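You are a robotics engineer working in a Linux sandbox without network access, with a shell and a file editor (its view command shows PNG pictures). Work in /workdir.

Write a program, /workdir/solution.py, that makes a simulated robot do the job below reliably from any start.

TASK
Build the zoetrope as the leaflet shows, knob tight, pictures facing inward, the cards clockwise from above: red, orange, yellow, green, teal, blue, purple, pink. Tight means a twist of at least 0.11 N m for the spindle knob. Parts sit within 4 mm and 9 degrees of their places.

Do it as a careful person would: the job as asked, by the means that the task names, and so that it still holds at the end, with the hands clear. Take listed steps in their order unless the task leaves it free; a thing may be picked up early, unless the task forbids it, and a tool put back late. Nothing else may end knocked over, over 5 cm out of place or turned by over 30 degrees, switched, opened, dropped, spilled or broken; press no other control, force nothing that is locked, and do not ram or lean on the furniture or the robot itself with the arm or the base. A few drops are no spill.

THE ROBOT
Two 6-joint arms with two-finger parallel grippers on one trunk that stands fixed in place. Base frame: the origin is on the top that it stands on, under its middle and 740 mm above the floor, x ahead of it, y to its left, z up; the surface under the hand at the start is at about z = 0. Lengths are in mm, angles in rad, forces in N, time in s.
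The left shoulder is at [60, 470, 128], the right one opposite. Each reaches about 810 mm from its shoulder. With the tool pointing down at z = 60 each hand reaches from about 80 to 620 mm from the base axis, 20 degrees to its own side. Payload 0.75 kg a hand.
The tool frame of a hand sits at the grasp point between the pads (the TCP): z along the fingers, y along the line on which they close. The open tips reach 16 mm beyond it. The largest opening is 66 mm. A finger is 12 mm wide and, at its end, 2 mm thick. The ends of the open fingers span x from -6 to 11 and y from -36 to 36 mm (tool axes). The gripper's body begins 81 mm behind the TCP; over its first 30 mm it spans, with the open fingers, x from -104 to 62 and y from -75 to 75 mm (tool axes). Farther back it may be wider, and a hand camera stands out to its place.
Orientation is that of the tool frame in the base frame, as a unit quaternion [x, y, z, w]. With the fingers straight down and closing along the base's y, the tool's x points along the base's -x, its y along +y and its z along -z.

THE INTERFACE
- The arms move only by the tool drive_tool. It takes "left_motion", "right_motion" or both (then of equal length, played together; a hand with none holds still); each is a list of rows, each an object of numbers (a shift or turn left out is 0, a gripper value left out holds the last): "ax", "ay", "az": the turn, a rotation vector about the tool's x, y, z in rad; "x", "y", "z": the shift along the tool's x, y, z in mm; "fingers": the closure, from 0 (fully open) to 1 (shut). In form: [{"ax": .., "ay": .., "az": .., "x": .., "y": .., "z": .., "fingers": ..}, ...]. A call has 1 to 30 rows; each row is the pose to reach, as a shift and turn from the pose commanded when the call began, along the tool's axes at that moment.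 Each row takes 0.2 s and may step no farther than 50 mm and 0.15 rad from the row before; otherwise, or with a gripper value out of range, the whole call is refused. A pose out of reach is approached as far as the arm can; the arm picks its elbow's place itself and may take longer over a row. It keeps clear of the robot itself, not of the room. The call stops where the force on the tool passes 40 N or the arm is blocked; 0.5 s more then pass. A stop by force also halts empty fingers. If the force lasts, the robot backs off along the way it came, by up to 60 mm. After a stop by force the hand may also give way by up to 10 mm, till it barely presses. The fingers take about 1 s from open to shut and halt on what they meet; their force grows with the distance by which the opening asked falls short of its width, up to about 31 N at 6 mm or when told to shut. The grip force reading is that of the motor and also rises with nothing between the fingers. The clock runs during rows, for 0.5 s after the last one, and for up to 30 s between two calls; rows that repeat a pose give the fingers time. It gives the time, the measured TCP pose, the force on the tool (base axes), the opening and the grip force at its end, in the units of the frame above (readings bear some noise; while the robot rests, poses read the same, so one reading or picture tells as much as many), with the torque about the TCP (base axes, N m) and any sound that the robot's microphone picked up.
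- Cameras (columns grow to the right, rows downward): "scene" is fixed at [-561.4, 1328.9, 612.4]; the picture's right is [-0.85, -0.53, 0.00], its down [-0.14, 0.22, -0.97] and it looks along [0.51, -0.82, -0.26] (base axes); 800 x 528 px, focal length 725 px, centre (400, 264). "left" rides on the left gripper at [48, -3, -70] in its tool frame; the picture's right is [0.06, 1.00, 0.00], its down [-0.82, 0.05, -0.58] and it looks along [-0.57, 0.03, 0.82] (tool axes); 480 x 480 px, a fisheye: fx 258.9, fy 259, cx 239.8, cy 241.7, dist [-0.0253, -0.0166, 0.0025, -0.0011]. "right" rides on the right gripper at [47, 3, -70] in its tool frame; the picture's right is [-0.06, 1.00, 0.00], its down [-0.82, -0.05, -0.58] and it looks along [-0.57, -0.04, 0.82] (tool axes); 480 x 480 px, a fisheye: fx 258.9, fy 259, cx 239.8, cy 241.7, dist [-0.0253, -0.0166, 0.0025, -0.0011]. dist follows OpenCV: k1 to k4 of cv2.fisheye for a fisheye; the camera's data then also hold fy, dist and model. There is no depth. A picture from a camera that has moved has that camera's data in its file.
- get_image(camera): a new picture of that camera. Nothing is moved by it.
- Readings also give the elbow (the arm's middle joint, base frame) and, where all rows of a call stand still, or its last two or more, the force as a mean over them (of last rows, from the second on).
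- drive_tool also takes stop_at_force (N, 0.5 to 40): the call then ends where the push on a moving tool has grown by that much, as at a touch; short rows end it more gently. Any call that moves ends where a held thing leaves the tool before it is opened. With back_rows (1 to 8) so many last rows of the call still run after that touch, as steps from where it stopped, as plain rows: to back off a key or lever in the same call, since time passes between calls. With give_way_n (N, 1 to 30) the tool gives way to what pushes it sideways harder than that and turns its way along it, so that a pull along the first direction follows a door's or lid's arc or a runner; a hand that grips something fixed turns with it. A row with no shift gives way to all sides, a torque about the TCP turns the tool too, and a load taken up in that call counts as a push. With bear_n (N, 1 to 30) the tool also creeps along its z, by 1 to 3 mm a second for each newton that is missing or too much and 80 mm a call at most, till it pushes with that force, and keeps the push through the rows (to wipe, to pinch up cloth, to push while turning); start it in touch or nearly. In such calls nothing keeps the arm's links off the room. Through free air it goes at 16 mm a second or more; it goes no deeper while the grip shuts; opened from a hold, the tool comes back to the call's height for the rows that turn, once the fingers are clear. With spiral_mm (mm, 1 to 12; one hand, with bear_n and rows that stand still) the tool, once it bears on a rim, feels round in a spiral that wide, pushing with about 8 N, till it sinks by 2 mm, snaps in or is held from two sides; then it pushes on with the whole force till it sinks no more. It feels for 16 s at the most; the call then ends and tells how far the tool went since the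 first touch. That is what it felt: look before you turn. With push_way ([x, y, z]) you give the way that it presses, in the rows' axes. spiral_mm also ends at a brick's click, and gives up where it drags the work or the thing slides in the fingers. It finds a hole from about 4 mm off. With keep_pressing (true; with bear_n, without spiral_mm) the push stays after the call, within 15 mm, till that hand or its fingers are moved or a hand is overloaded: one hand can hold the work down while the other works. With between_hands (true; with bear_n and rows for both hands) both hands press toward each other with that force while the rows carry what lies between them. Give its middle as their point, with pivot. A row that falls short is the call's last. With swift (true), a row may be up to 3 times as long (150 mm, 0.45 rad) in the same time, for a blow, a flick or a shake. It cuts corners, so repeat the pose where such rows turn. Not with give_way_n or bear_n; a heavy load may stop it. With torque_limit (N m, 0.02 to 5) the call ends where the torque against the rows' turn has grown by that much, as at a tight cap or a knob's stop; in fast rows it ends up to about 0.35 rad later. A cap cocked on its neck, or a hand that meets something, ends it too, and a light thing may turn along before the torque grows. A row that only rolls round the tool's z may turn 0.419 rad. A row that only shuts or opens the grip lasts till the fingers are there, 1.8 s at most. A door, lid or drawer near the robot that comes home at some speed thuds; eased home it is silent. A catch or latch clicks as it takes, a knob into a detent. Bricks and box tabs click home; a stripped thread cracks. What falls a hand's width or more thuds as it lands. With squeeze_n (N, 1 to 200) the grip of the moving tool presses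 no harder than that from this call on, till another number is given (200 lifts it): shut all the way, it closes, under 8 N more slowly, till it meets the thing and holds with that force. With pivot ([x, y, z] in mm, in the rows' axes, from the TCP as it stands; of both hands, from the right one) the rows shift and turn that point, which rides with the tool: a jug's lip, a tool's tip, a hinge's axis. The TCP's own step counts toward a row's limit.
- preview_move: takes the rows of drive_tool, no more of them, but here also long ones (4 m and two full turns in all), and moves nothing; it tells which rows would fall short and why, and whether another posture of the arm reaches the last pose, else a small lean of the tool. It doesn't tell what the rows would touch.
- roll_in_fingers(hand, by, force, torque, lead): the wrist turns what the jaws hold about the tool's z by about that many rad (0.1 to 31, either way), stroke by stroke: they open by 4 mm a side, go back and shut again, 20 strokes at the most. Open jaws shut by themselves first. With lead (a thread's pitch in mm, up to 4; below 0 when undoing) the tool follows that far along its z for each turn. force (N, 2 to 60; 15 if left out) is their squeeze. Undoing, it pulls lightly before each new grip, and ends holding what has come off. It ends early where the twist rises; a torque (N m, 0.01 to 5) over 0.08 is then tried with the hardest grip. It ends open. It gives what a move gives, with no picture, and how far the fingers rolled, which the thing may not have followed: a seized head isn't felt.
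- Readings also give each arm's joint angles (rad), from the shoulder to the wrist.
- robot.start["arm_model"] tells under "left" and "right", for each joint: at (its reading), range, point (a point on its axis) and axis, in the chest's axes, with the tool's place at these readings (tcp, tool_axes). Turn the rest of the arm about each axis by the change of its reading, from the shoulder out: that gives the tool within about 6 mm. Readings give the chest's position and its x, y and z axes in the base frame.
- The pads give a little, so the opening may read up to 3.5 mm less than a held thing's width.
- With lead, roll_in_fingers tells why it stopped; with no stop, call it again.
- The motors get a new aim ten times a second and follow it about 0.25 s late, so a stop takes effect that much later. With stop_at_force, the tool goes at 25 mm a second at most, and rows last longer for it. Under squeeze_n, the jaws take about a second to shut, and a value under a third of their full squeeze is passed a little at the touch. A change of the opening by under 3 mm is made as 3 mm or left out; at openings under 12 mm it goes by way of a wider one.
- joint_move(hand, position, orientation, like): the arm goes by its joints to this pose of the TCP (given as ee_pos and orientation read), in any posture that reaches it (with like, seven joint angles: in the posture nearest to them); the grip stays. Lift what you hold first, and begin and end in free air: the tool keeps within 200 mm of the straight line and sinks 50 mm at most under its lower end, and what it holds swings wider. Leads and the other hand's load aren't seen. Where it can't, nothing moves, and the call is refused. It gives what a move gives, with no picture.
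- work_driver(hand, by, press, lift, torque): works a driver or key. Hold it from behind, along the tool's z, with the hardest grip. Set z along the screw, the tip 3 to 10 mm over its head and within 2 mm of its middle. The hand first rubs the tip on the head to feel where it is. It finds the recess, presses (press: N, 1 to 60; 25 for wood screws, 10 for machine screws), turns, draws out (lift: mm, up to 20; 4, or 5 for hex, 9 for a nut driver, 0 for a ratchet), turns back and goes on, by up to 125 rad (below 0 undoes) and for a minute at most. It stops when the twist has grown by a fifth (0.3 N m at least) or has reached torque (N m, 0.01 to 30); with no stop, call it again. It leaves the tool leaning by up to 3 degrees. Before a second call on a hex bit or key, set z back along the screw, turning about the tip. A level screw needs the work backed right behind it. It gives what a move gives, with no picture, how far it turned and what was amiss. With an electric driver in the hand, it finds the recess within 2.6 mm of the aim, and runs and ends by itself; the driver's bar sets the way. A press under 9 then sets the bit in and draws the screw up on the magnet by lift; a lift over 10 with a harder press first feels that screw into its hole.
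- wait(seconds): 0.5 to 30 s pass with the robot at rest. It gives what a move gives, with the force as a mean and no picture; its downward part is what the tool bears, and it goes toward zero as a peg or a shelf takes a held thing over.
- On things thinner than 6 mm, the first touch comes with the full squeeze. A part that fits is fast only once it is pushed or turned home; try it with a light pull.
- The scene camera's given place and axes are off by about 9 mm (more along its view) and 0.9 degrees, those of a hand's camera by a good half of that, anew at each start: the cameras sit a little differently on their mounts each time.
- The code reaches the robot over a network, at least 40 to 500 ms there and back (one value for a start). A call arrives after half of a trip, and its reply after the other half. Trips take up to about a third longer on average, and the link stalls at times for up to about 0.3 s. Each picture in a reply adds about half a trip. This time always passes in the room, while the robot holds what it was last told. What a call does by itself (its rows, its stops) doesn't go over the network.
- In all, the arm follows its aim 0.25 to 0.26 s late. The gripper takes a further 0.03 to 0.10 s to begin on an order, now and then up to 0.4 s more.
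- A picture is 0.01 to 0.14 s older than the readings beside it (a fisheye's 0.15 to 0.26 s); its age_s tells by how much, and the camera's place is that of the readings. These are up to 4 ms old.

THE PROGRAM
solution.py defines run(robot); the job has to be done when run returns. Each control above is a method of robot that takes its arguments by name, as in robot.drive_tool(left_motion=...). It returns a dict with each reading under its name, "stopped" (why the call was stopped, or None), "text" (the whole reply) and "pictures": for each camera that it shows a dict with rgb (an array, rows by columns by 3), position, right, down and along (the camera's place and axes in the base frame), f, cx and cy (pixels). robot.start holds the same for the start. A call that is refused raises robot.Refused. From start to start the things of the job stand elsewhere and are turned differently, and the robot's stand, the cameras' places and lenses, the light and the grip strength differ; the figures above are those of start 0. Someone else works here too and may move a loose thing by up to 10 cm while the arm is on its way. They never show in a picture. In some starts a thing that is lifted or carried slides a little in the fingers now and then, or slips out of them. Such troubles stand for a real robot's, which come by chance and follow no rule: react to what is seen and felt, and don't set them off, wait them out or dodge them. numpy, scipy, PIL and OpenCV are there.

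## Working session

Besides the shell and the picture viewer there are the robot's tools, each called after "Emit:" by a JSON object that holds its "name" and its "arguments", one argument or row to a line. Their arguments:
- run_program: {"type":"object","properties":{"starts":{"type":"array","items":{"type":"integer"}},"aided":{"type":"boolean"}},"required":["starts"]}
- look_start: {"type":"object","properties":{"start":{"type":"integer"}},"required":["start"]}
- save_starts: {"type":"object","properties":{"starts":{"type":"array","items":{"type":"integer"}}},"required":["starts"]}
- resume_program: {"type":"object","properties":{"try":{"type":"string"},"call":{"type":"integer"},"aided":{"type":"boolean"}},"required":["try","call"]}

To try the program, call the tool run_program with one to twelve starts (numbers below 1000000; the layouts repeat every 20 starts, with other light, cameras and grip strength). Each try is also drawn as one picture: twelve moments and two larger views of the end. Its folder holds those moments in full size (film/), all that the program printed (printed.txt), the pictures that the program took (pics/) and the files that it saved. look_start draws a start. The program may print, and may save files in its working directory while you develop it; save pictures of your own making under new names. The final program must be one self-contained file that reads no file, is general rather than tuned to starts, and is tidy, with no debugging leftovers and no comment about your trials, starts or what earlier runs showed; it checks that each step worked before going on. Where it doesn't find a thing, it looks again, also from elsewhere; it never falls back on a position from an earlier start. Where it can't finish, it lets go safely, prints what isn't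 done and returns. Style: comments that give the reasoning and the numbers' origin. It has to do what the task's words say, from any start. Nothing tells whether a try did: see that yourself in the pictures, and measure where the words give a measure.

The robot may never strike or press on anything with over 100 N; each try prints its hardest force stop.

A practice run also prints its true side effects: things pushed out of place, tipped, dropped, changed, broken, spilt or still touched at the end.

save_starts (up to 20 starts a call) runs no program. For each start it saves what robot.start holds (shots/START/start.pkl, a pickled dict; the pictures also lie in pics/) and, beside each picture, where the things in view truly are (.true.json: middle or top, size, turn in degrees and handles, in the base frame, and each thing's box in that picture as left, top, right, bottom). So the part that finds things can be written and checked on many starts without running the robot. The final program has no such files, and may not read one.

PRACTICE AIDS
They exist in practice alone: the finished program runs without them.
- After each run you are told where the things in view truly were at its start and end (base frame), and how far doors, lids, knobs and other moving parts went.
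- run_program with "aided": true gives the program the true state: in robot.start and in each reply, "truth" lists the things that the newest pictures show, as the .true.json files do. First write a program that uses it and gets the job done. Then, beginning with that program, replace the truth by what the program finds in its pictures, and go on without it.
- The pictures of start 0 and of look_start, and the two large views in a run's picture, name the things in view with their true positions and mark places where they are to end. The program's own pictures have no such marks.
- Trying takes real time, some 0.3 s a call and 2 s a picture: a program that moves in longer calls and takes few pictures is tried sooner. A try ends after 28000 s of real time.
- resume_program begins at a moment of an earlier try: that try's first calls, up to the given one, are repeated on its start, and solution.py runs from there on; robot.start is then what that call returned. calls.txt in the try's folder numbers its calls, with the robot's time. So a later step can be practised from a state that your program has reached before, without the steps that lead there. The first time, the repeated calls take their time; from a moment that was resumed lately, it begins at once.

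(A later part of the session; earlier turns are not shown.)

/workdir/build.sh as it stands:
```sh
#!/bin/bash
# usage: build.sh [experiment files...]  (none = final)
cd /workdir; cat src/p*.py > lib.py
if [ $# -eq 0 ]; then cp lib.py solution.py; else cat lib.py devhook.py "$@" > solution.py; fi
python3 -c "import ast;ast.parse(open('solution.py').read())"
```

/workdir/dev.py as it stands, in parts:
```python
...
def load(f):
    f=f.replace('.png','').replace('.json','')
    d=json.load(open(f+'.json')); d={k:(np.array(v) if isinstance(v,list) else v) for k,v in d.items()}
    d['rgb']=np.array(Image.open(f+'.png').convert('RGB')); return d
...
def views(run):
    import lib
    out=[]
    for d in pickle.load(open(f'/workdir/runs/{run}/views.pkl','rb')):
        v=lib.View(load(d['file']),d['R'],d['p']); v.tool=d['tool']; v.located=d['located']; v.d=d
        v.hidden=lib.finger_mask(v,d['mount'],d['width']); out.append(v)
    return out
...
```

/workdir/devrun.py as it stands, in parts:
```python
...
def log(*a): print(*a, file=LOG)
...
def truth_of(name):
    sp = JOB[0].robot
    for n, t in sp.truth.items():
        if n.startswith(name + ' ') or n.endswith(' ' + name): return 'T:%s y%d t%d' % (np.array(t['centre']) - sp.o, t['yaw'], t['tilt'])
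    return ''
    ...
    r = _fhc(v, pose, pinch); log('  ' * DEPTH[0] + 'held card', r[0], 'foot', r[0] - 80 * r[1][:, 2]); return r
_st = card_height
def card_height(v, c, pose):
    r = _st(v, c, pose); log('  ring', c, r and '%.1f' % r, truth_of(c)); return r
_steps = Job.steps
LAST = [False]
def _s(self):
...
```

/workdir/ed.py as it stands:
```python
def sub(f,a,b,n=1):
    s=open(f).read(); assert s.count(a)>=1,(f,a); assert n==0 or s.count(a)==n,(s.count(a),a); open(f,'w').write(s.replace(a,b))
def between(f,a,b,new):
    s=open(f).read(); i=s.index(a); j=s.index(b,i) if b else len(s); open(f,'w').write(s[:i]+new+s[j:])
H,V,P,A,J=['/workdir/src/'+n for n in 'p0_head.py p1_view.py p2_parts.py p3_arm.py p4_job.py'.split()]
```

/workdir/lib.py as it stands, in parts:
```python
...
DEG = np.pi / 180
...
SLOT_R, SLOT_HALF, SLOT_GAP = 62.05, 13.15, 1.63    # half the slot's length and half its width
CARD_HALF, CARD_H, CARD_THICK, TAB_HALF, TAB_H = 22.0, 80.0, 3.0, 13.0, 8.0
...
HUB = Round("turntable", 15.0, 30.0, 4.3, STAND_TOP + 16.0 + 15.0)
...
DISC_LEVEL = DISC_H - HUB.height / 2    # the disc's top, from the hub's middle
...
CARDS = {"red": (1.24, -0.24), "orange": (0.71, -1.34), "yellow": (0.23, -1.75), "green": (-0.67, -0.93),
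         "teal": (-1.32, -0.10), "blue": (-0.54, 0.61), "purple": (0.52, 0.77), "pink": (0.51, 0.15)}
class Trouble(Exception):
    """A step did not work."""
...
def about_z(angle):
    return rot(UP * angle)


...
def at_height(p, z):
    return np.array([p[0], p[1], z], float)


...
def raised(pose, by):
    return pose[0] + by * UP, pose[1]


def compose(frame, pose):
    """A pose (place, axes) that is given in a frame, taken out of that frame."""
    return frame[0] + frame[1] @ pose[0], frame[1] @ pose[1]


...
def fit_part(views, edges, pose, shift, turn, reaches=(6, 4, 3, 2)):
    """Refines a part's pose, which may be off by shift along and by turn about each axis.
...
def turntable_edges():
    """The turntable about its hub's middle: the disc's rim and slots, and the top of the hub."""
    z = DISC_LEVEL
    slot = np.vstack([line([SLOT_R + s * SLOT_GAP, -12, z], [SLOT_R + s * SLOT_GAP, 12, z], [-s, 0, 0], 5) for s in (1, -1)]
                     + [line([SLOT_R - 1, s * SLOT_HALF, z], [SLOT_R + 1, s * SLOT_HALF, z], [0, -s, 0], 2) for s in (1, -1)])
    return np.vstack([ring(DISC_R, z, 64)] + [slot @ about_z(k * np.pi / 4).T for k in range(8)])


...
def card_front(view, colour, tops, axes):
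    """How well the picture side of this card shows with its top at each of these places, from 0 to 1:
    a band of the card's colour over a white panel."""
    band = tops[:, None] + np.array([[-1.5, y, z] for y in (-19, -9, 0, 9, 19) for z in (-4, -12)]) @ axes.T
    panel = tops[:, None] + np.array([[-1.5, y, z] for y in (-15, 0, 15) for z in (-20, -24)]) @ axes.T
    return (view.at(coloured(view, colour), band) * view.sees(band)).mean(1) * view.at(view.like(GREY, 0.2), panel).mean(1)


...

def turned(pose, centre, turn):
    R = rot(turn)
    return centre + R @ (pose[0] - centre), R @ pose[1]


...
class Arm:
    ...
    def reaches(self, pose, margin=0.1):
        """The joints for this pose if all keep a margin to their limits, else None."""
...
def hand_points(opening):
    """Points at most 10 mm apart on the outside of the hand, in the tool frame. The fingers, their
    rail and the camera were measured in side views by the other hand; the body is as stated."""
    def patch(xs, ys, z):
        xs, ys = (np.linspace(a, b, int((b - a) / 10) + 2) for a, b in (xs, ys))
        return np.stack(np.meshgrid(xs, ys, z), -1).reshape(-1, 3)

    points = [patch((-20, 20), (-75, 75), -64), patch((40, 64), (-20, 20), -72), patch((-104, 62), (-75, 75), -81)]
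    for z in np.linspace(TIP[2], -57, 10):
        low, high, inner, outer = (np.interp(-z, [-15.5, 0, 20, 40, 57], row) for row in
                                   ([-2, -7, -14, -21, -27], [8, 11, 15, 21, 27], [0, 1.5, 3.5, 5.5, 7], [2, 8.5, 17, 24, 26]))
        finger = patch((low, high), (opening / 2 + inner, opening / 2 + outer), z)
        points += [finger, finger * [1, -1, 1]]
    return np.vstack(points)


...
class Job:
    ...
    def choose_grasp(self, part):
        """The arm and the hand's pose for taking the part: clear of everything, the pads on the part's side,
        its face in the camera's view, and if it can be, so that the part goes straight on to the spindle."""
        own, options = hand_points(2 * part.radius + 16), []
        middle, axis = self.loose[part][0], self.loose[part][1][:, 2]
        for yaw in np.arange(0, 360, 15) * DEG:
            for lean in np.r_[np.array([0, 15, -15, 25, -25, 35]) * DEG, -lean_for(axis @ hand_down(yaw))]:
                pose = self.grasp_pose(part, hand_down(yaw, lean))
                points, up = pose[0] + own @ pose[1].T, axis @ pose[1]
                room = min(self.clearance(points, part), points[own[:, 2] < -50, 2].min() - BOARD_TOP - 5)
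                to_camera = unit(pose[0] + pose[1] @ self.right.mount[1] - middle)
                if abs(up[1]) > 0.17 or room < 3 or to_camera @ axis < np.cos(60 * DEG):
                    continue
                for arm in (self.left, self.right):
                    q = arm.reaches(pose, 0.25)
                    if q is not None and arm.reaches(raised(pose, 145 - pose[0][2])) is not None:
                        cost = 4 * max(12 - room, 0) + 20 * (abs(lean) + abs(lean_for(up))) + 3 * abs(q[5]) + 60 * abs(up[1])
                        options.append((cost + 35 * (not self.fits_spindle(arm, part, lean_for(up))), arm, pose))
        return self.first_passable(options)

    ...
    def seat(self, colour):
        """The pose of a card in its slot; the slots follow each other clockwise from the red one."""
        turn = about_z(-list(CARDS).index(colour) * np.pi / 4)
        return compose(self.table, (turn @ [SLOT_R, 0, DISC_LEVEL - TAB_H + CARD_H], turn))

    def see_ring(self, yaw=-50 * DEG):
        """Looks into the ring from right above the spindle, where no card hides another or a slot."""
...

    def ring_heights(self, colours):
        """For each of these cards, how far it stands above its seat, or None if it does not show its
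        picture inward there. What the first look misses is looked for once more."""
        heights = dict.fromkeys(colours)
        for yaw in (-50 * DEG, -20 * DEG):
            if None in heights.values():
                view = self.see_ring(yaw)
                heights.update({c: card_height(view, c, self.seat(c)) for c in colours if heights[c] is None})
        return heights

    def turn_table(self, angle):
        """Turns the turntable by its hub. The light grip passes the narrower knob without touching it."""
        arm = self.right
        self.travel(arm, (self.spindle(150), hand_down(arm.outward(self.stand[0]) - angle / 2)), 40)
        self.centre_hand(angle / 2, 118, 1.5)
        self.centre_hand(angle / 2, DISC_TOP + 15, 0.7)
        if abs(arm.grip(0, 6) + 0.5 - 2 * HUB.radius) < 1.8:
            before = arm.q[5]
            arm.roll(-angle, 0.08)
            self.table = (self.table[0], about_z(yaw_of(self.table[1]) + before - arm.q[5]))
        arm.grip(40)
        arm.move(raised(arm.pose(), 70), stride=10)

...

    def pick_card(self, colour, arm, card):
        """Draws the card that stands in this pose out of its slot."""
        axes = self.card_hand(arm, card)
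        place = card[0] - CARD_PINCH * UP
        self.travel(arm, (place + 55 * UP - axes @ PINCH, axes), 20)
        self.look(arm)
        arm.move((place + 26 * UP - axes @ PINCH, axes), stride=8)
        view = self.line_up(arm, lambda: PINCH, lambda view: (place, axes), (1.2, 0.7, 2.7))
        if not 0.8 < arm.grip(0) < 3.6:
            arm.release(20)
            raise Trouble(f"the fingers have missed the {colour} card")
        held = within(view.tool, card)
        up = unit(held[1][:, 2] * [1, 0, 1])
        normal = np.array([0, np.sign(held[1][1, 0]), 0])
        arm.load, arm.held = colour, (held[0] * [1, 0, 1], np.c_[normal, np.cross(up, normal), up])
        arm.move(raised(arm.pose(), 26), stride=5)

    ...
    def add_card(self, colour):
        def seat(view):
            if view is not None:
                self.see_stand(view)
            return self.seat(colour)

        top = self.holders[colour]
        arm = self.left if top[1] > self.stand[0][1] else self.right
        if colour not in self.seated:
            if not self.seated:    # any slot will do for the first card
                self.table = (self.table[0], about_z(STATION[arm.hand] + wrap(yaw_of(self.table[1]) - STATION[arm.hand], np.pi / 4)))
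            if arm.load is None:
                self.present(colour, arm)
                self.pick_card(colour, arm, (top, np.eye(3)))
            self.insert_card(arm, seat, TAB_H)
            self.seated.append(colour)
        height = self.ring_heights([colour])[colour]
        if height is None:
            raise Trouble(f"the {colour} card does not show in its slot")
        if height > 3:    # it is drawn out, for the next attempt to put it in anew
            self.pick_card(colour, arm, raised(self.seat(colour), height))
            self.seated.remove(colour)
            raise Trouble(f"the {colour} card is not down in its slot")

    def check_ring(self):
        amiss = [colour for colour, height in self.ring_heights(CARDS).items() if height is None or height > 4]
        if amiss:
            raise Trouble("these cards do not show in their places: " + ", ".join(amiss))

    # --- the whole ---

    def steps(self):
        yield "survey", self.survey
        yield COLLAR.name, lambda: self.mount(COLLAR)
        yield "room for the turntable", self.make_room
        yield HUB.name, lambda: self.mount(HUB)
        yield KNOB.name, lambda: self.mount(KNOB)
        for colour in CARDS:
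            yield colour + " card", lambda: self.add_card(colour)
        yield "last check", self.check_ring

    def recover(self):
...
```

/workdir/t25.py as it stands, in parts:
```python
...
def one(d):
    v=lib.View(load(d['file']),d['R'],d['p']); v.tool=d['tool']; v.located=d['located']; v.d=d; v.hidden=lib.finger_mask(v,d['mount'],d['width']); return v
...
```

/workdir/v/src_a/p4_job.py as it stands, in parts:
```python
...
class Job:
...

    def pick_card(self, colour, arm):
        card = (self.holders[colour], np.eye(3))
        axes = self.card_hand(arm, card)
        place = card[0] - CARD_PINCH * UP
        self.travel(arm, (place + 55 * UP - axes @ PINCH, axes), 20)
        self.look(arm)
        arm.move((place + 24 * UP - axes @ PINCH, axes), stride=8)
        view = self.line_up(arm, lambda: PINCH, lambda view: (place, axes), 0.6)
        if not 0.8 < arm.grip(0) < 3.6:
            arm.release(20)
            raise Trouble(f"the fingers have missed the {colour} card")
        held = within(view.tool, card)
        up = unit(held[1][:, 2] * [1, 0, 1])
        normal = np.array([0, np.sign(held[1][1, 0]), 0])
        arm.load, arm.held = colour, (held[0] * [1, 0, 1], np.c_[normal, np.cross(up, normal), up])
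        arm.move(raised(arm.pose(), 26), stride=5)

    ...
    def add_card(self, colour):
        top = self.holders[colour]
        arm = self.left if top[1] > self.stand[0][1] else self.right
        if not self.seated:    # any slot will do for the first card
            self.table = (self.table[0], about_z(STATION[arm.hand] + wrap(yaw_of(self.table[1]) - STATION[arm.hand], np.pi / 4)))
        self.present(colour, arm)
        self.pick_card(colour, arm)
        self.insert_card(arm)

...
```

View /workdir/v/a.png

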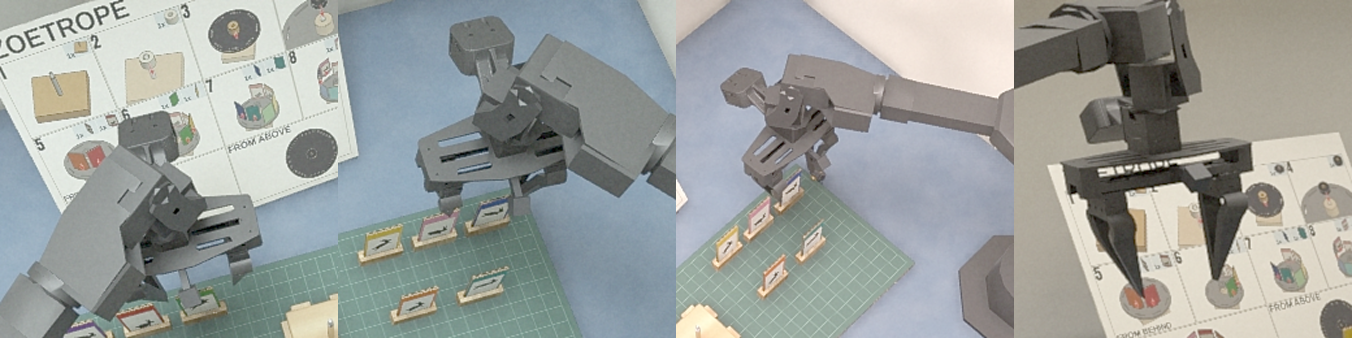

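```bash
cd /workdir && python3 - <<'E'
from ed import *
sub(A,'''    rail and the camera were measured in side views by the other hand; the body is as stated."""''','''    rail and the camera were measured in side views by the other hand. The body spans what is stated,
    in the shape of a cross."""''')
sub(A,'''    points = [patch((-20, 20), (-75, 75), -64), patch((40, 64), (-20, 20), -72), patch((-104, 62), (-75, 75), -81)]''',
'''    points = [patch((-20, 20), (-75, 75), -64), patch((40, 64), (-20, 20), -72),
              patch((-35, 35), (-75, 75), -81), patch((-104, 62), (-30, 30), -81)]''')
sub(J,'np.array([0, 15, -15, 25, -25, 35])','np.array([0, 4, -4, 15, -15, 25, -25, 35])')
sub(J,'q = arm.reaches(pose, 0.25)','q = arm.reaches(pose, 0.18)')
E
./build.sh devrun.py; python3 /tmp/a.py 2>&1 | sed 's/True/1/g;s/False/0/g' | grep -E '^(0|4|6|8|9|10|16|19) ' | cut -c1-140; cat > t30.py <<'E'
from t25 import *
# card_height on the ring views of earlier runs
for run in sys.argv[1:]:
    D=pickle.load(open(f'runs/{run}/views.pkl','rb')); o=np.r_[D[0]['truth']['zoetrope kit board']['centre'][:2],0]
    d=D[-1]; v=one(d); T=d['truth']; c=np.array(T['slotted turntable']['centre'])-o
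    r=np.array(T['red picture card']['centre'])-o-c; pose=(at_height(c,HUB.home),about_z(np.arctan2(r[1],r[0])))
    pose=fit_part([v],turntable_edges(),pose,[1,1,.2],[.015,.015,.03],(4,3,2))[0]; out=[]
    for k,col in enumerate(CARDS):
        turn=about_z(-k*np.pi/4); seat=compose(pose,(turn@[SLOT_R,0,DISC_LEVEL-TAB_H+CARD_H],turn)); h=card_height(v,col,seat); h2=card_height(v,col,raised(seat,-5))
        out.append('%s/%s t%d'%(h and '%.1f'%h,h2 and '%.1f'%h2,T[col+' picture card']['tilt']))
    print(run,'  '.join(out))
E
python3 t30.py 022_start{1,2,4,7,8}
```

```text
0  | collar 188 r c0 yaw 60 lean 0 | turntable 176 l c11 yaw -45 lean -15 | knob 10 r c37 yaw -90 lean 32 [1, 1] [1, 1, 1, 1] [1, 1, 1]
4  | collar 43 r c13 yaw 180 lean 26 | turntable 175 l c11 yaw -60 lean -15 | knob 5 r c25 yaw 180 lean 4 [1, 1] [1, 1, 1, 1] [1, 1, 1]
6  | collar 189 r c0 yaw 60 lean 0 | turntable 176 l c11 yaw -60 lean -15 | knob 70 r c20 yaw -0 lean -35 [1, 1] [1, 1, 1, 1] [1, 1, 1]
8  | collar 181 r c0 yaw 75 lean 0 | turntable 177 l c11 yaw -60 lean -15 | knob 3 r c21 yaw 180 lean 4 [1, 1] [1, 1, 1, 1] [1, 1, 1]
9  | collar 168 r c0 yaw 60 lean 0 | turntable 175 l c11 yaw -60 lean -15 | knob 24 r c18 yaw -30 lean 0 [1, 1] [1, 1, 1, 1] [1, 1, 1]
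10  | collar 205 r c0 yaw 60 lean 0 | turntable 172 l c11 yaw -45 lean -15 | knob 9 r c22 yaw 90 lean -44 [1, 1] [1, 1, 1, 1] [1, 1, 1]
16  | collar 192 r c0 yaw 75 lean 0 | turntable 191 l c3 yaw -45 lean -4 | knob 17 r c15 yaw -165 lean 0 [1, 1] [1, 1, 1, 1] [1, 1, 1]
19  | collar 211 r c0 yaw 75 lean 0 | turntable 167 l c11 yaw -45 lean -15 | knob 6 r c17 yaw 180 lean 4 [1, 1] [1, 1, 1, 1] [1, 1, 1]
022_start1 -2.1/2.8 t0  6.9/1.9 t0  8.0/3.3 t0  0.9/5.2 t0  1.6/6.4 t0  0.4/4.9 t0  -0.7/4.2 t0  0.0/4.3 t0
022_start2 -3.0/1.8 t0  -2.5/2.4 t0  -1.7/3.2 t0  1.5/-1.3 t5  0.9/5.8 t0  1.9/6.7 t0  0.0/5.0 t0  6.5/2.6 t0
022_start4 -1.6/3.3 t0  6.4/2.4 t0  7.0/3.1 t0  4.2/-1.2 t4  0.6/5.5 t0  1.1/6.1 t0  -0.9/3.3 t0  -0.1/4.6 t0
022_start7 -0.7/4.2 t0  -1.0/4.6 t5  None/4.4 t5  -0.5/5.5 t5  8.3/4.3 t0  1.1/6.0 t0  1.2/6.0 t0  -0.1/4.9 t0
022_start8 -1.3/3.7 t0  -0.8/3.7 t0  -0.8/3.8 t0  -0.4/4.5 t0  -0.3/4.1 t0  -0.7/3.9 t0  -1.0/3.6 t0  1.4/4.7 t0
```

```bash
cd /workdir && python3 - <<'E'
from ed import *
between(P,'def card_height(','def turned(','''def stands_there(view, colour, seat):
    """Whether this card shows its picture side in this seat. The slot lets it lean by up to 6 degrees."""
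    mouth = seat[0] - seat[1][:, 2] * (CARD_H - TAB_H)
    poses = [turned(seat, mouth, seat[1][:, 1] * lean * DEG) for lean in np.arange(-7, 7.1)]
    return max(card_front(view, colour, top[None], axes)[0] for top, axes in poses) > 0.3


''')
between(J,'    def ring_heights(','    def turn_table(','''    def check_ring(self):
        """Makes sure that the cards put in so far stand in their slots, with their pictures inward."""
        amiss = self.seated
        for yaw in (-50 * DEG, -20 * DEG):
            view = self.see_ring(yaw)
            amiss = [colour for colour in amiss if not stands_there(view, colour, self.seat(colour))]
            if not amiss:
                return
        raise Trouble(f"the {amiss[0]} card does not show in its slot")

''')
between(J,'        height = self.ring_heights([colour])','    # --- the whole ---','''        self.check_ring()

''')
sub(J,'        yield "last check", self.check_ring\n','')
sub(J,'''    def pick_card(self, colour, arm, card):
        """Draws the card that stands in this pose out of its slot."""
''','''    def pick_card(self, colour, arm):
        """Draws the card out of its holder."""
        card = (self.holders[colour], np.eye(3))
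''')
sub(J,'self.pick_card(colour, arm, (top, np.eye(3)))','self.pick_card(colour, arm)')
sub(J,'''        top = self.holders[colour]
        arm = self.left if top[1] > self.stand[0][1] else self.right
''','''        arm = self.left if self.holders[colour][1] > self.stand[0][1] else self.right
''')
between('devrun.py','_st = card_height','LAST = [False]','''_st = stands_there
def stands_there(v, c, pose):
    r = _st(v, c, pose)
    if not r: log('  ring', c, None, truth_of(c))
    return r
''')
s=open('t30.py').read()
s=s.replace("h=card_height(v,col,seat); h2=card_height(v,col,raised(seat,-5))","mouth=seat[0]-seat[1][:,2]*72; sc=[max(card_front(v,cc,t[None],a)[0] for t,a in [turned(seat,mouth,seat[1][:,1]*l*DEG) for l in range(-7,8)]) for cc in CARDS]; h=sc[k]; h2=max(sc[:k]+sc[k+1:])").replace("'%.1f'","'%.2f'")
open('t30.py','w').write(s)
E
./build.sh devrun.py; python3 t30.py 022_start{1,2,4,7,8} 021_start5
```

```text
022_start1 0.90/0.10 t0  0.62/0.09 t0  0.50/0.22 t0  0.64/0.03 t0  0.44/0.03 t0  0.70/0.02 t0  0.67/0.16 t0  0.98/0.05 t0
022_start2 0.95/0.10 t0  0.93/0.16 t0  0.67/0.16 t0  0.52/0.05 t5  0.55/0.03 t0  0.72/0.03 t0  0.48/0.14 t0  0.96/0.05 t0
022_start4 0.86/0.11 t0  0.60/0.09 t0  0.52/0.16 t0  0.41/0.03 t4  0.36/0.03 t0  0.54/0.02 t0  0.55/0.15 t0  0.99/0.05 t0
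022_start7 0.77/0.08 t0  0.51/0.08 t5  0.37/0.16 t5  0.44/0.03 t5  0.42/0.04 t0  0.60/0.03 t0  0.80/0.11 t0  0.98/0.06 t0
022_start8 0.90/0.12 t0  0.77/0.09 t0  0.74/0.32 t0  0.82/0.03 t0  0.63/0.02 t0  0.80/0.02 t0  0.85/0.16 t0  0.96/0.05 t0
021_start5 0.98/0.13 t0  0.88/0.11 t0  0.86/0.29 t0  0.08/0.01 t0  0.33/0.01 t0  0.88/0.02 t0  0.99/0.16 t5  0.96/0.05 t3
```

```bash
cd /workdir && wc -l src/*.py && cat src/p0_head.py src/p1_view.py
```

```text
  124 src/p0_head.py
  290 src/p1_view.py
  309 src/p2_parts.py
  295 src/p3_arm.py
  625 src/p4_job.py
 1643 total
"""Builds the zoetrope in the leaflet's order: collar, turntable, knob, then the eight cards.

The arms are soft and their readings are some millimetres and degrees off, so nothing is aimed by
the readings alone. Every hand picture is located on the grid of the kit board. These fixes
calibrate the arm as the job goes on, and the fingers' outline tells where the camera sits on the
hand. All places are kept in the board frame: its origin lies on the table under the board's
middle, x runs across the board away from the robot, y along it to the left, z up.
Lengths are in mm and angles in rad unless a name says otherwise.
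"""
import copy
from collections import namedtuple

import cv2
import numpy as np
from scipy import ndimage
from scipy.spatial.transform import Rotation

DEG = np.pi / 180
UP = np.array([0.0, 0.0, 1.0])

# The kit's sizes, measured in hand pictures that were laid flat by the grid.
BOARD_HALF = np.array([130.0, 340.0])
BOARD_TOP = 7.0
PITCH = 20.0                          # of the printed grid
GRID_PHASE = np.array([0.0, 10.0])    # 12 by 33 cells: a line in the middle across, a cell along
STAND_HALF, STAND_TOP = 44.5, 25.0
SHAFT_TOP, SPINDLE_TOP = 71.0, 83.0   # an 8 mm shaft that ends in 12 mm of M6 thread
DISC_R, DISC_H = 71.9, 7.8
SLOT_R, SLOT_HALF, SLOT_GAP = 62.05, 13.15, 1.63    # half the slot's length and half its width
CARD_HALF, CARD_H, CARD_THICK, TAB_HALF, TAB_H = 22.0, 80.0, 3.0, 13.0, 8.0
PANEL_HALF, BAND_H = 19.25, 15.5      # the white picture, and the band of colour above it
CARD_TOP, HOLDER_TOP = 89.0, 25.0     # as a card stands in its holder

# A round part's name, radius and height, the radius of its hole, and its middle's height once built in.
Round = namedtuple("Round", "name radius height hole home")
COLLAR = Round("collar", 12.0, 16.0, 4.33, STAND_TOP + 8.0)
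HUB = Round("turntable", 15.0, 30.0, 4.3, STAND_TOP + 16.0 + 15.0)
KNOB = Round("knob", 13.3, 14.0, 3.1, SHAFT_TOP + 8.0)
BRASS_R = 4.6                         # the knob's threaded insert
DISC_LEVEL = DISC_H - HUB.height / 2    # the disc's top, from the hub's middle
DISC_TOP = HUB.home + DISC_LEVEL

# Tints are the logarithms of red and of blue over green, with the board as the white balance.
BOARD_COLOUR = np.array([73.0, 96.0, 84.0])
BOARD, TABLE, GREY, WOOD = (-0.26, -0.13), (-0.15, 0.14), (0.03, -0.06), (0.19, -0.34)
CARDS = {"red": (1.24, -0.24), "orange": (0.71, -1.34), "yellow": (0.23, -1.75), "green": (-0.67, -0.93),
         "teal": (-1.32, -0.10), "blue": (-0.54, 0.61), "purple": (0.52, 0.77), "pink": (0.51, 0.15)}


class Trouble(Exception):
    """A step did not work."""


def rot(v):
    """The matrix of a rotation vector."""
    return cv2.Rodrigues(np.asarray(v, float))[0]


def rotvec(R):
    return Rotation.from_matrix(R).as_rotvec()


def about_z(angle):
    return rot(UP * angle)


def unit(v):
    return v / (np.linalg.norm(v, axis=-1, keepdims=True) + 1e-12)


def heading(angle):
    """Level unit vectors at these angles from the board's x."""
    angle = np.asarray(angle, float)
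    return np.stack([np.cos(angle), np.sin(angle), 0 * angle], -1)


def wrap(angle, period=2 * np.pi):
    return (angle + period / 2) % period - period / 2


def at_height(p, z):
    return np.array([p[0], p[1], z], float)


def hand_down(yaw, lean=0.0):
    """Tool axes with the fingers down. The camera looks toward heading(yaw); a positive lean
    swings the fingertips that way too, about the line on which the fingers close."""
    return about_z(yaw) @ np.diag([-1.0, 1.0, -1.0]) @ rot([0, -lean, 0])


def yaw_of(R):
    """The heading of a level part's x, from its axes."""
    return np.arctan2(R[1, 0], R[0, 0])


def tilt_of(R):
    return np.arccos(min(abs(R[2, 2]), 1))


def raised(pose, by):
    return pose[0] + by * UP, pose[1]


def compose(frame, pose):
    """A pose (place, axes) that is given in a frame, taken out of that frame."""
    return frame[0] + frame[1] @ pose[0], frame[1] @ pose[1]


def within(frame, pose):
    """A pose as seen in a frame."""
    return frame[1].T @ (pose[0] - frame[0]), frame[1].T @ pose[1]


def robust_step(J, e, scale, stiffness=0.0, offset=0.0):
    """One Gauss-Newton step that ignores residuals well beyond scale. stiffness pulls each
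    parameter, which now lies at offset, back to zero."""
    w = 1 / (1 + (e / scale) ** 2) ** 2
    H = J.T @ (J * w[:, None]) + np.diag(stiffness * np.ones(J.shape[1]) + 1e-9)
    return -np.linalg.solve(H, J.T @ (w * e) + stiffness * offset), H


def jacobian(f, x, step=1e-4):
    f0 = f(x)
    return f0, np.stack([(f(x + d) - f0) / step for d in np.eye(len(x)) * step], -1)


# ---------------------------------------------------------------------------------------------
# Pictures, and where they were taken from
# ---------------------------------------------------------------------------------------------

class View:
    """A fisheye picture with the camera's axes R and place p in some frame."""

    def __init__(self, picture, R=np.eye(3), p=np.zeros(3)):
        self.picture, self.R, self.p = picture, R, p
        self.rgb = np.asarray(picture["rgb"], np.float32)
        self.soft = smooth(self.rgb, 0.7)
        self.focal = np.array([picture["f"], picture["fy"]], float)
        self.centre = np.array([picture["cx"], picture["cy"]], float)
        self.dist = np.array(picture["dist"], float)
        self.tool = None        # the hand's pose when the picture was taken
        self.located = False    # whether the grid confirmed the camera's pose
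        self.hidden = np.zeros(self.rgb.shape[:2], bool)
        board = is_board(smooth(self.rgb, 1.5))
        even = self.soft * (BOARD_COLOUR / np.median(self.soft[board], 0) if board.sum() > 500 else 1)
        self.tint = (np.log(even[..., ::2] + 1) - np.log(even[..., 1:2] + 1)).astype(np.float32)

    def _bend(self, angle):
        a2, k = angle * angle, self.dist
        return angle * (1 + a2 * (k[0] + a2 * (k[1] + a2 * (k[2] + a2 * k[3]))))

    def pixels(self, points, pose=None):
        R, p = pose or (self.R, self.p)
        local = (np.asarray(points, float) - p) @ R
        radius = np.hypot(local[..., 0], local[..., 1]) + 1e-12
        angle = np.minimum(np.arctan2(radius, local[..., 2]), 1.45)
        return local[..., :2] * (self._bend(angle) / radius)[..., None] * self.focal + self.centre

    def own_rays(self, pixels):
        """Lines of sight in the camera's own axes."""
        m = (np.asarray(pixels, float) - self.centre) / self.focal
        radius = np.hypot(m[..., 0], m[..., 1]) + 1e-12
        table = np.linspace(0, 1.45, 600)
        angle = np.interp(radius, self._bend(table), table)
        return np.concatenate([m * (np.sin(angle) / radius)[..., None], np.cos(angle)[..., None]], -1)

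    def rays(self, pixels):
        return self.own_rays(pixels) @ self.R.T

    def on_level(self, pixels, z):
        d = self.rays(pixels)
        return self.p + d * ((z - self.p[2]) / np.minimum(d[..., 2], -1e-3))[..., None]

    def sees(self, points):
        """Whether these points lie inside the lens's circle and are not behind a finger."""
        px = self.pixels(points)
        inside = (np.linalg.norm(px - self.centre, axis=-1) < 262) & (np.abs(px - 239.5) < 237).all(-1)
        index = np.clip(px.round().astype(int), 0, 479)
        return inside & ~self.hidden[index[..., 1], index[..., 0]]

    def hide(self, corners):
        """Marks what lies behind this flat polygon as hidden."""
        t = np.linspace(0, 1, 8, endpoint=False)[:, None, None]
        outline = (corners + t * (np.roll(corners, -1, 0) - corners)).transpose(1, 0, 2).reshape(-1, 3)
        mask, px = self.hidden.astype(np.uint8), [self.pixels(outline).round().astype(np.int32)]
        self.hidden = cv2.polylines(cv2.fillPoly(mask, px, 1), px, True, 1, 9) > 0

    def from_hand(self):
        """The same view in the tool frame."""
        view = copy.copy(self)
        view.p, view.R = within(self.tool, (self.p, self.R))
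        return view

    def like(self, tint, spread=0.1):
        """For each pixel, from 0 to 1, how well it matches this tint."""
        return 1 / (1 + (((self.tint - np.float32(tint)) ** 2).sum(2) / np.float32(spread ** 2)) ** 2)

    def at(self, image, points):
        return sample(image, self.pixels(points))


def sample(image, pixels):
    """The image between its pixels, at an array of (column, row)."""
    shape = pixels.shape[:-1]
    flat = pixels.reshape(-1, 2).astype(np.float32)
    padded = np.resize(flat, (-(-len(flat) // 512), 512, 2))    # remap wants a modest 2-D map
    out = cv2.remap(image, padded[..., 0], padded[..., 1], cv2.INTER_LINEAR, borderMode=cv2.BORDER_REPLICATE)
    return out.reshape(-1, *image.shape[2:])[:len(flat)].reshape(shape + image.shape[2:])


def smooth(image, sigma):
    return cv2.GaussianBlur(image, (0, 0), sigma)


def shrink(mask, size):
    return cv2.erode(mask.astype(np.uint8), np.ones((size, size))) > 0


# Colours are told by the ratios of their channels, which exposure and shadows leave alone.
def is_board(c):
    return (c[..., 1] > 1.12 * c[..., 0]) & (c[..., 1] > 1.02 * c[..., 2]) & (c[..., 1] > 25) \
        & (c[..., 2] > 0.85 * c[..., 0])


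def is_table(c):
    return (c[..., 2] > 1.2 * c[..., 0]) & (c[..., 2] > 1.1 * c[..., 1]) & (c[..., 2] > 45)


def ridge_points(level, sigma, strength, allowed):
    """Middles of thin bright lines to a fraction of a pixel, and the directions across them."""
    gx, gy, gxx, gyy, gxy = (ndimage.gaussian_filter(level, sigma, order=order)
                             for order in ((0, 1), (1, 0), (0, 2), (2, 0), (1, 1)))
    root = np.hypot((gxx - gyy) / 2, gxy)
    across, along = (gxx + gyy) / 2 - root, (gxx + gyy) / 2 + root
    angle = 0.5 * np.arctan2(2 * gxy, gxx - gyy) + np.pi / 2
    nx, ny = np.cos(angle), np.sin(angle)
    t = -(gx * nx + gy * ny) / np.minimum(across, -1e-9)
    ok = allowed & (across < -strength) & (np.abs(along) < -0.4 * across) \
        & (np.abs(t * nx) <= 0.55) & (np.abs(t * ny) <= 0.55)
    rows, cols = np.nonzero(ok)
    normals = np.c_[nx[ok], ny[ok]]
    return np.c_[cols, rows] + t[ok, None] * normals, normals


def fit_grid(view):
    """Refines the view's rough pose on the board's grid, up to whole cells. Returns the axes, the
    place and their covariance (turn, then shift), or None where too little grid shows."""
    board = shrink(is_board(smooth(view.rgb, 1.5)), 5)
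    px, normal = ridge_points(np.log(view.rgb.mean(2) + 8), 1.2, 0.008, board)
    if len(px) < 200:
        return None
    ray, beside = view.own_rays(px), view.own_rays(px + normal)

    # The plane through the lens and a grid line holds one of the board's axes: that levels the view.
    planes = unit(np.cross(ray, view.own_rays(px + normal[:, ::-1] * [-1, 1])))
    R = view.R
    for scale in (0.15, 0.1, 0.07, 0.05, 0.05):
        turned = planes @ R.T
        along = (np.abs(turned[:, 1]) < np.abs(turned[:, 0])).astype(int)
        e = turned[np.arange(len(px)), along]
        R = rot(robust_step(np.cross(turned, np.eye(3)[along]), e, scale, 3.0, rotvec(R @ view.R.T))[0]) @ R
    keep = (np.abs(e) < 0.2) & ((ray @ R.T)[:, 2] < -0.35)
    if keep.sum() < 200:
        return None
    ray, beside, axis = ray[keep], beside[keep], 1 - along[keep]
    each = np.arange(len(axis))

    # The level is good to a degree only, so the height and phase are first read in small patches.
    d = ray @ R.T
    flat, height = d[:, :2] / -d[:, 2:], view.p[2] - BOARD_TOP
    heights = height + np.arange(-25.0, 25.0)
    seeds = []
    for k in np.linspace(0, len(axis) - 1, 16).astype(int):
        reach = np.linalg.norm(flat - flat[k], axis=1) * height
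        waves = np.stack([np.exp(2j * np.pi / PITCH * heights[:, None]
                                 * (flat[(reach < 45) & (axis == a), a] - flat[k, a])).sum(1) for a in (0, 1)], 1)
        j = np.abs(waves).prod(1).argmax()
        place = GRID_PHASE - np.angle(waves[j]) * PITCH / (2 * np.pi) - heights[j] * flat[k]
        seeds.append((np.abs(waves[j]).prod(), at_height(place, heights[j] + BOARD_TOP), reach))
    seeds.sort(key=lambda seed: -seed[0])

    # From a patch the fit grows outward; its residuals are pixels from the nearest grid line.
    best, level = None, R
    for _, p, reach in [(0, view.p, seeds[0][2])] + seeds[:4]:
        R = view.R if best is None else level
        for radius, scale in ((45, 2), (45, 1), (65, 1), (90, 1), (130, 1), (190, 1), (280, 1), (900, 0.7),
                              (900, 0.5), (900, 0.5)):
            d, d2 = ray @ R.T, beside @ R.T
            t = (BOARD_TOP - p[2]) / d[:, 2]
            hit = p[axis] + d[each, axis] * t
            per_pixel = np.abs(p[axis] + d2[each, axis] * (BOARD_TOP - p[2]) / d2[:, 2] - hit) + 1e-6
            slope = np.eye(3)[axis]
            slope[:, 2] = -d[each, axis] / d[:, 2]
            J = np.c_[np.cross(d * t[:, None], slope), slope] / per_pixel[:, None]
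            e = wrap(hit - GRID_PHASE[axis], PITCH) / per_pixel
            step, H = robust_step(J[reach < radius], e[reach < radius], scale, np.repeat([2e3, 0.01], 3))
            R, p = rot(step[:3]) @ R, p + step[3:]
        share = (np.abs(e) < 0.7).mean()
        if best is None or share > best[0]:
            best = (share, R, p, H, min(((np.abs(e) < 0.7) & (axis == a)).sum() for a in (0, 1)))
        if share > 0.85:
            break
    share, R, p, H, fewest = best
    if share < 0.6 or fewest < 60:
        return None
    p = at_height(view.p[:2] + wrap(p[:2] - view.p[:2], PITCH), p[2])
    return R, p, np.linalg.inv(H)    # as if each point were a pixel off: neighbours err together


def settle_cell(view, expected, spread):
    """Moves the view by whole cells to where the board's outline fits the picture: no green
    outside it, no table inside it. Where no edge shows, the expected place decides."""
    colour = smooth(view.rgb, 1.5)
    ground = []
    for mask in (is_board(colour), is_table(colour)):
        rows, cols = np.nonzero(shrink(mask, 5)[::3, ::3])
        px = 3.0 * np.c_[cols, rows]
        ground.append(view.on_level(px[view.rays(px)[:, 2] < -0.45], BOARD_TOP)[:, :2])
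    weight = np.linalg.inv(spread + np.eye(2) * 4)
    span = np.clip(np.round(4 * np.sqrt(np.diag(spread) + 4) / PITCH), 1, 12).astype(int)
    costs = {}
    for i in range(-span[0], span[0] + 1):
        for j in range(-span[1], span[1] + 1):
            shift = PITCH * np.array([i, j])
            wrong = (np.abs(ground[0] + shift) > BOARD_HALF + 2).any(1).sum() \
                + (np.abs(ground[1] + shift) < BOARD_HALF - 3).all(1).sum()
            off = view.p[:2] + shift - expected[:2]
            costs[i, j] = wrong + 2 * off @ weight @ off
    view.p = view.p + at_height(PITCH * np.array(min(costs, key=costs.get)), 0)


# The outline of the +y finger in the tool frame, with y counted from its inner face at the tip:
# the two corners of the tip, the far inner edge's root, and two points on the near outer edge.
# Triangulated from hand pictures at several openings.
FINGER = np.array([[6.86, -0.07, 15.55], [-1.51, -0.10, 15.55], [-26.45, 6.94, -52.41],
                   [7.87, 1.02, 17.66], [17.91, 23.0, -32.55]])
TIP = np.array([2.7, 0.0, 15.55])    # the middle between the fingertips


def finger_outline(view, mount, width):
    """Pixels along both fingers' outlines and the directions that lead out of the fingers."""
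    pixels, normals = [], []
    for side in (1, -1):
        corners = (FINGER + [0, width / 2, 0]) * [1, side, 1]
        for a, b, t, sign in ((0, 1, np.linspace(0.15, 0.85, 8), 1), (1, 2, np.linspace(0.04, 0.92, 24), 1),
                              (3, 4, np.linspace(0.06, 0.85, 16), -1)):
            points = corners[a] + t[:, None] * (corners[b] - corners[a])
            px = view.pixels(points, mount)
            along = unit(view.pixels(points + 0.001 * (corners[b] - corners[a]), mount) - px)
            pixels.append(px)
            normals.append(along[:, ::-1] * [-1, 1] * side * sign)
    return np.vstack(pixels), np.vstack(normals)


def finger_mask(view, mount, width):
    """The part of the picture that the fingers hide."""
    mask = np.zeros(view.rgb.shape[:2], np.uint8)
    for side in (1, -1):
        corners = (FINGER + [0, width / 2, 0]) * [1, side, 1]
        t = np.linspace(0, 1, 10)[:, None]
        edge = view.pixels(np.vstack([corners[4] + t * (corners[3] - corners[4]), corners[0],
                                      corners[1] + t * (corners[2] - corners[1])]), mount)
        rim = 240 + side * 260
        edge = np.vstack([[rim, edge[0, 1] + 10], edge, [edge[-1, 0], 500], [rim, 500]])
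        cv2.fillPoly(mask, [edge.round().astype(np.int32)], 1)
    return cv2.dilate(mask, np.ones((5, 5))) > 0


def strongest_edges(level, pixels, normals, reach):
    """Along each normal, the pixel where the level rises most steeply, and that rise."""
    t = np.arange(-reach - 1, reach + 1.01, 0.5)
    profile = sample(level, pixels[:, None] + t[:, None] * normals[:, None])
    rise = profile[:, 2:] - profile[:, :-2]
    k, each = rise[:, 1:-1].argmax(1) + 1, np.arange(len(pixels))
    a, b, c = rise[each, k - 1], rise[each, k], rise[each, k + 1]
    fine = np.clip(0.5 * (a - c) / np.minimum(a - 2 * b + c, -1e-6), -1, 1)
    return pixels + (t[k + 1] + 0.5 * fine)[:, None] * normals, np.where((b >= a) & (b >= c), b, 0)


def fit_mount(shots, nominal):
    """The camera's axes and place in the tool frame, from (view, opening) pairs of the empty hand.
    The stated mount is off by some 4 mm and 6 mrad on each axis."""
    def mount(x):
        return rot(x[3:] * 1e-3) @ nominal[0], nominal[1] + x[:3]

    levels = [smooth(view.rgb.mean(2), 0.8) for view, _ in shots]
    view, width = shots[0]
    root, sideways = np.sqrt(levels[0] + 4), np.arange(-11.0, 11.1)
    tries = []
    for dx in np.arange(-12, 12.1, 1.5):
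        for dz in np.arange(-14, 14.1, 2):
            px, normal = finger_outline(view, mount(np.array([dx, 0, dz, 0, 0, 0])), width)
            slope = finger_outline(view, mount(np.array([dx, 1, dz, 0, 0, 0])), width)[0] - px
            px = px + sideways[:, None, None] * slope
            contrast = np.clip(sample(root, px + 3 * normal) - sample(root, px - 3 * normal), -2, 2).sum(1)
            tries.append((contrast.max(), dx, sideways[contrast.argmax()], dz))
    x = np.array(max(tries)[1:] + (0, 0, 0))
    for reach in (8, 5, 3, 2, 2):
        seen = []
        for (view, width), level in zip(shots, levels):
            px, normal = finger_outline(view, mount(x), width)
            edge, rise = strongest_edges(level, px, normal, reach)
            seen.append((view, width, edge, normal, rise > 4))

        def residuals(y):    # in half pixels, the scatter of an edge point
            return np.hstack([2 * ((finger_outline(v, mount(y), w)[0] - edge) * normal).sum(1)[ok]
                              for v, w, edge, normal, ok in seen])

        for _ in range(3):
            e, J = jacobian(residuals, x)
            x = x + robust_step(J, e, 1.5 * reach, np.repeat([4.0, 6.0], 3) ** -2, x)[0]
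    if (np.abs(e) < 1.5).sum() < 50 * len(shots):
        raise Trouble("the fingers' outline is not found in the hand picture")
    return mount(x)
```

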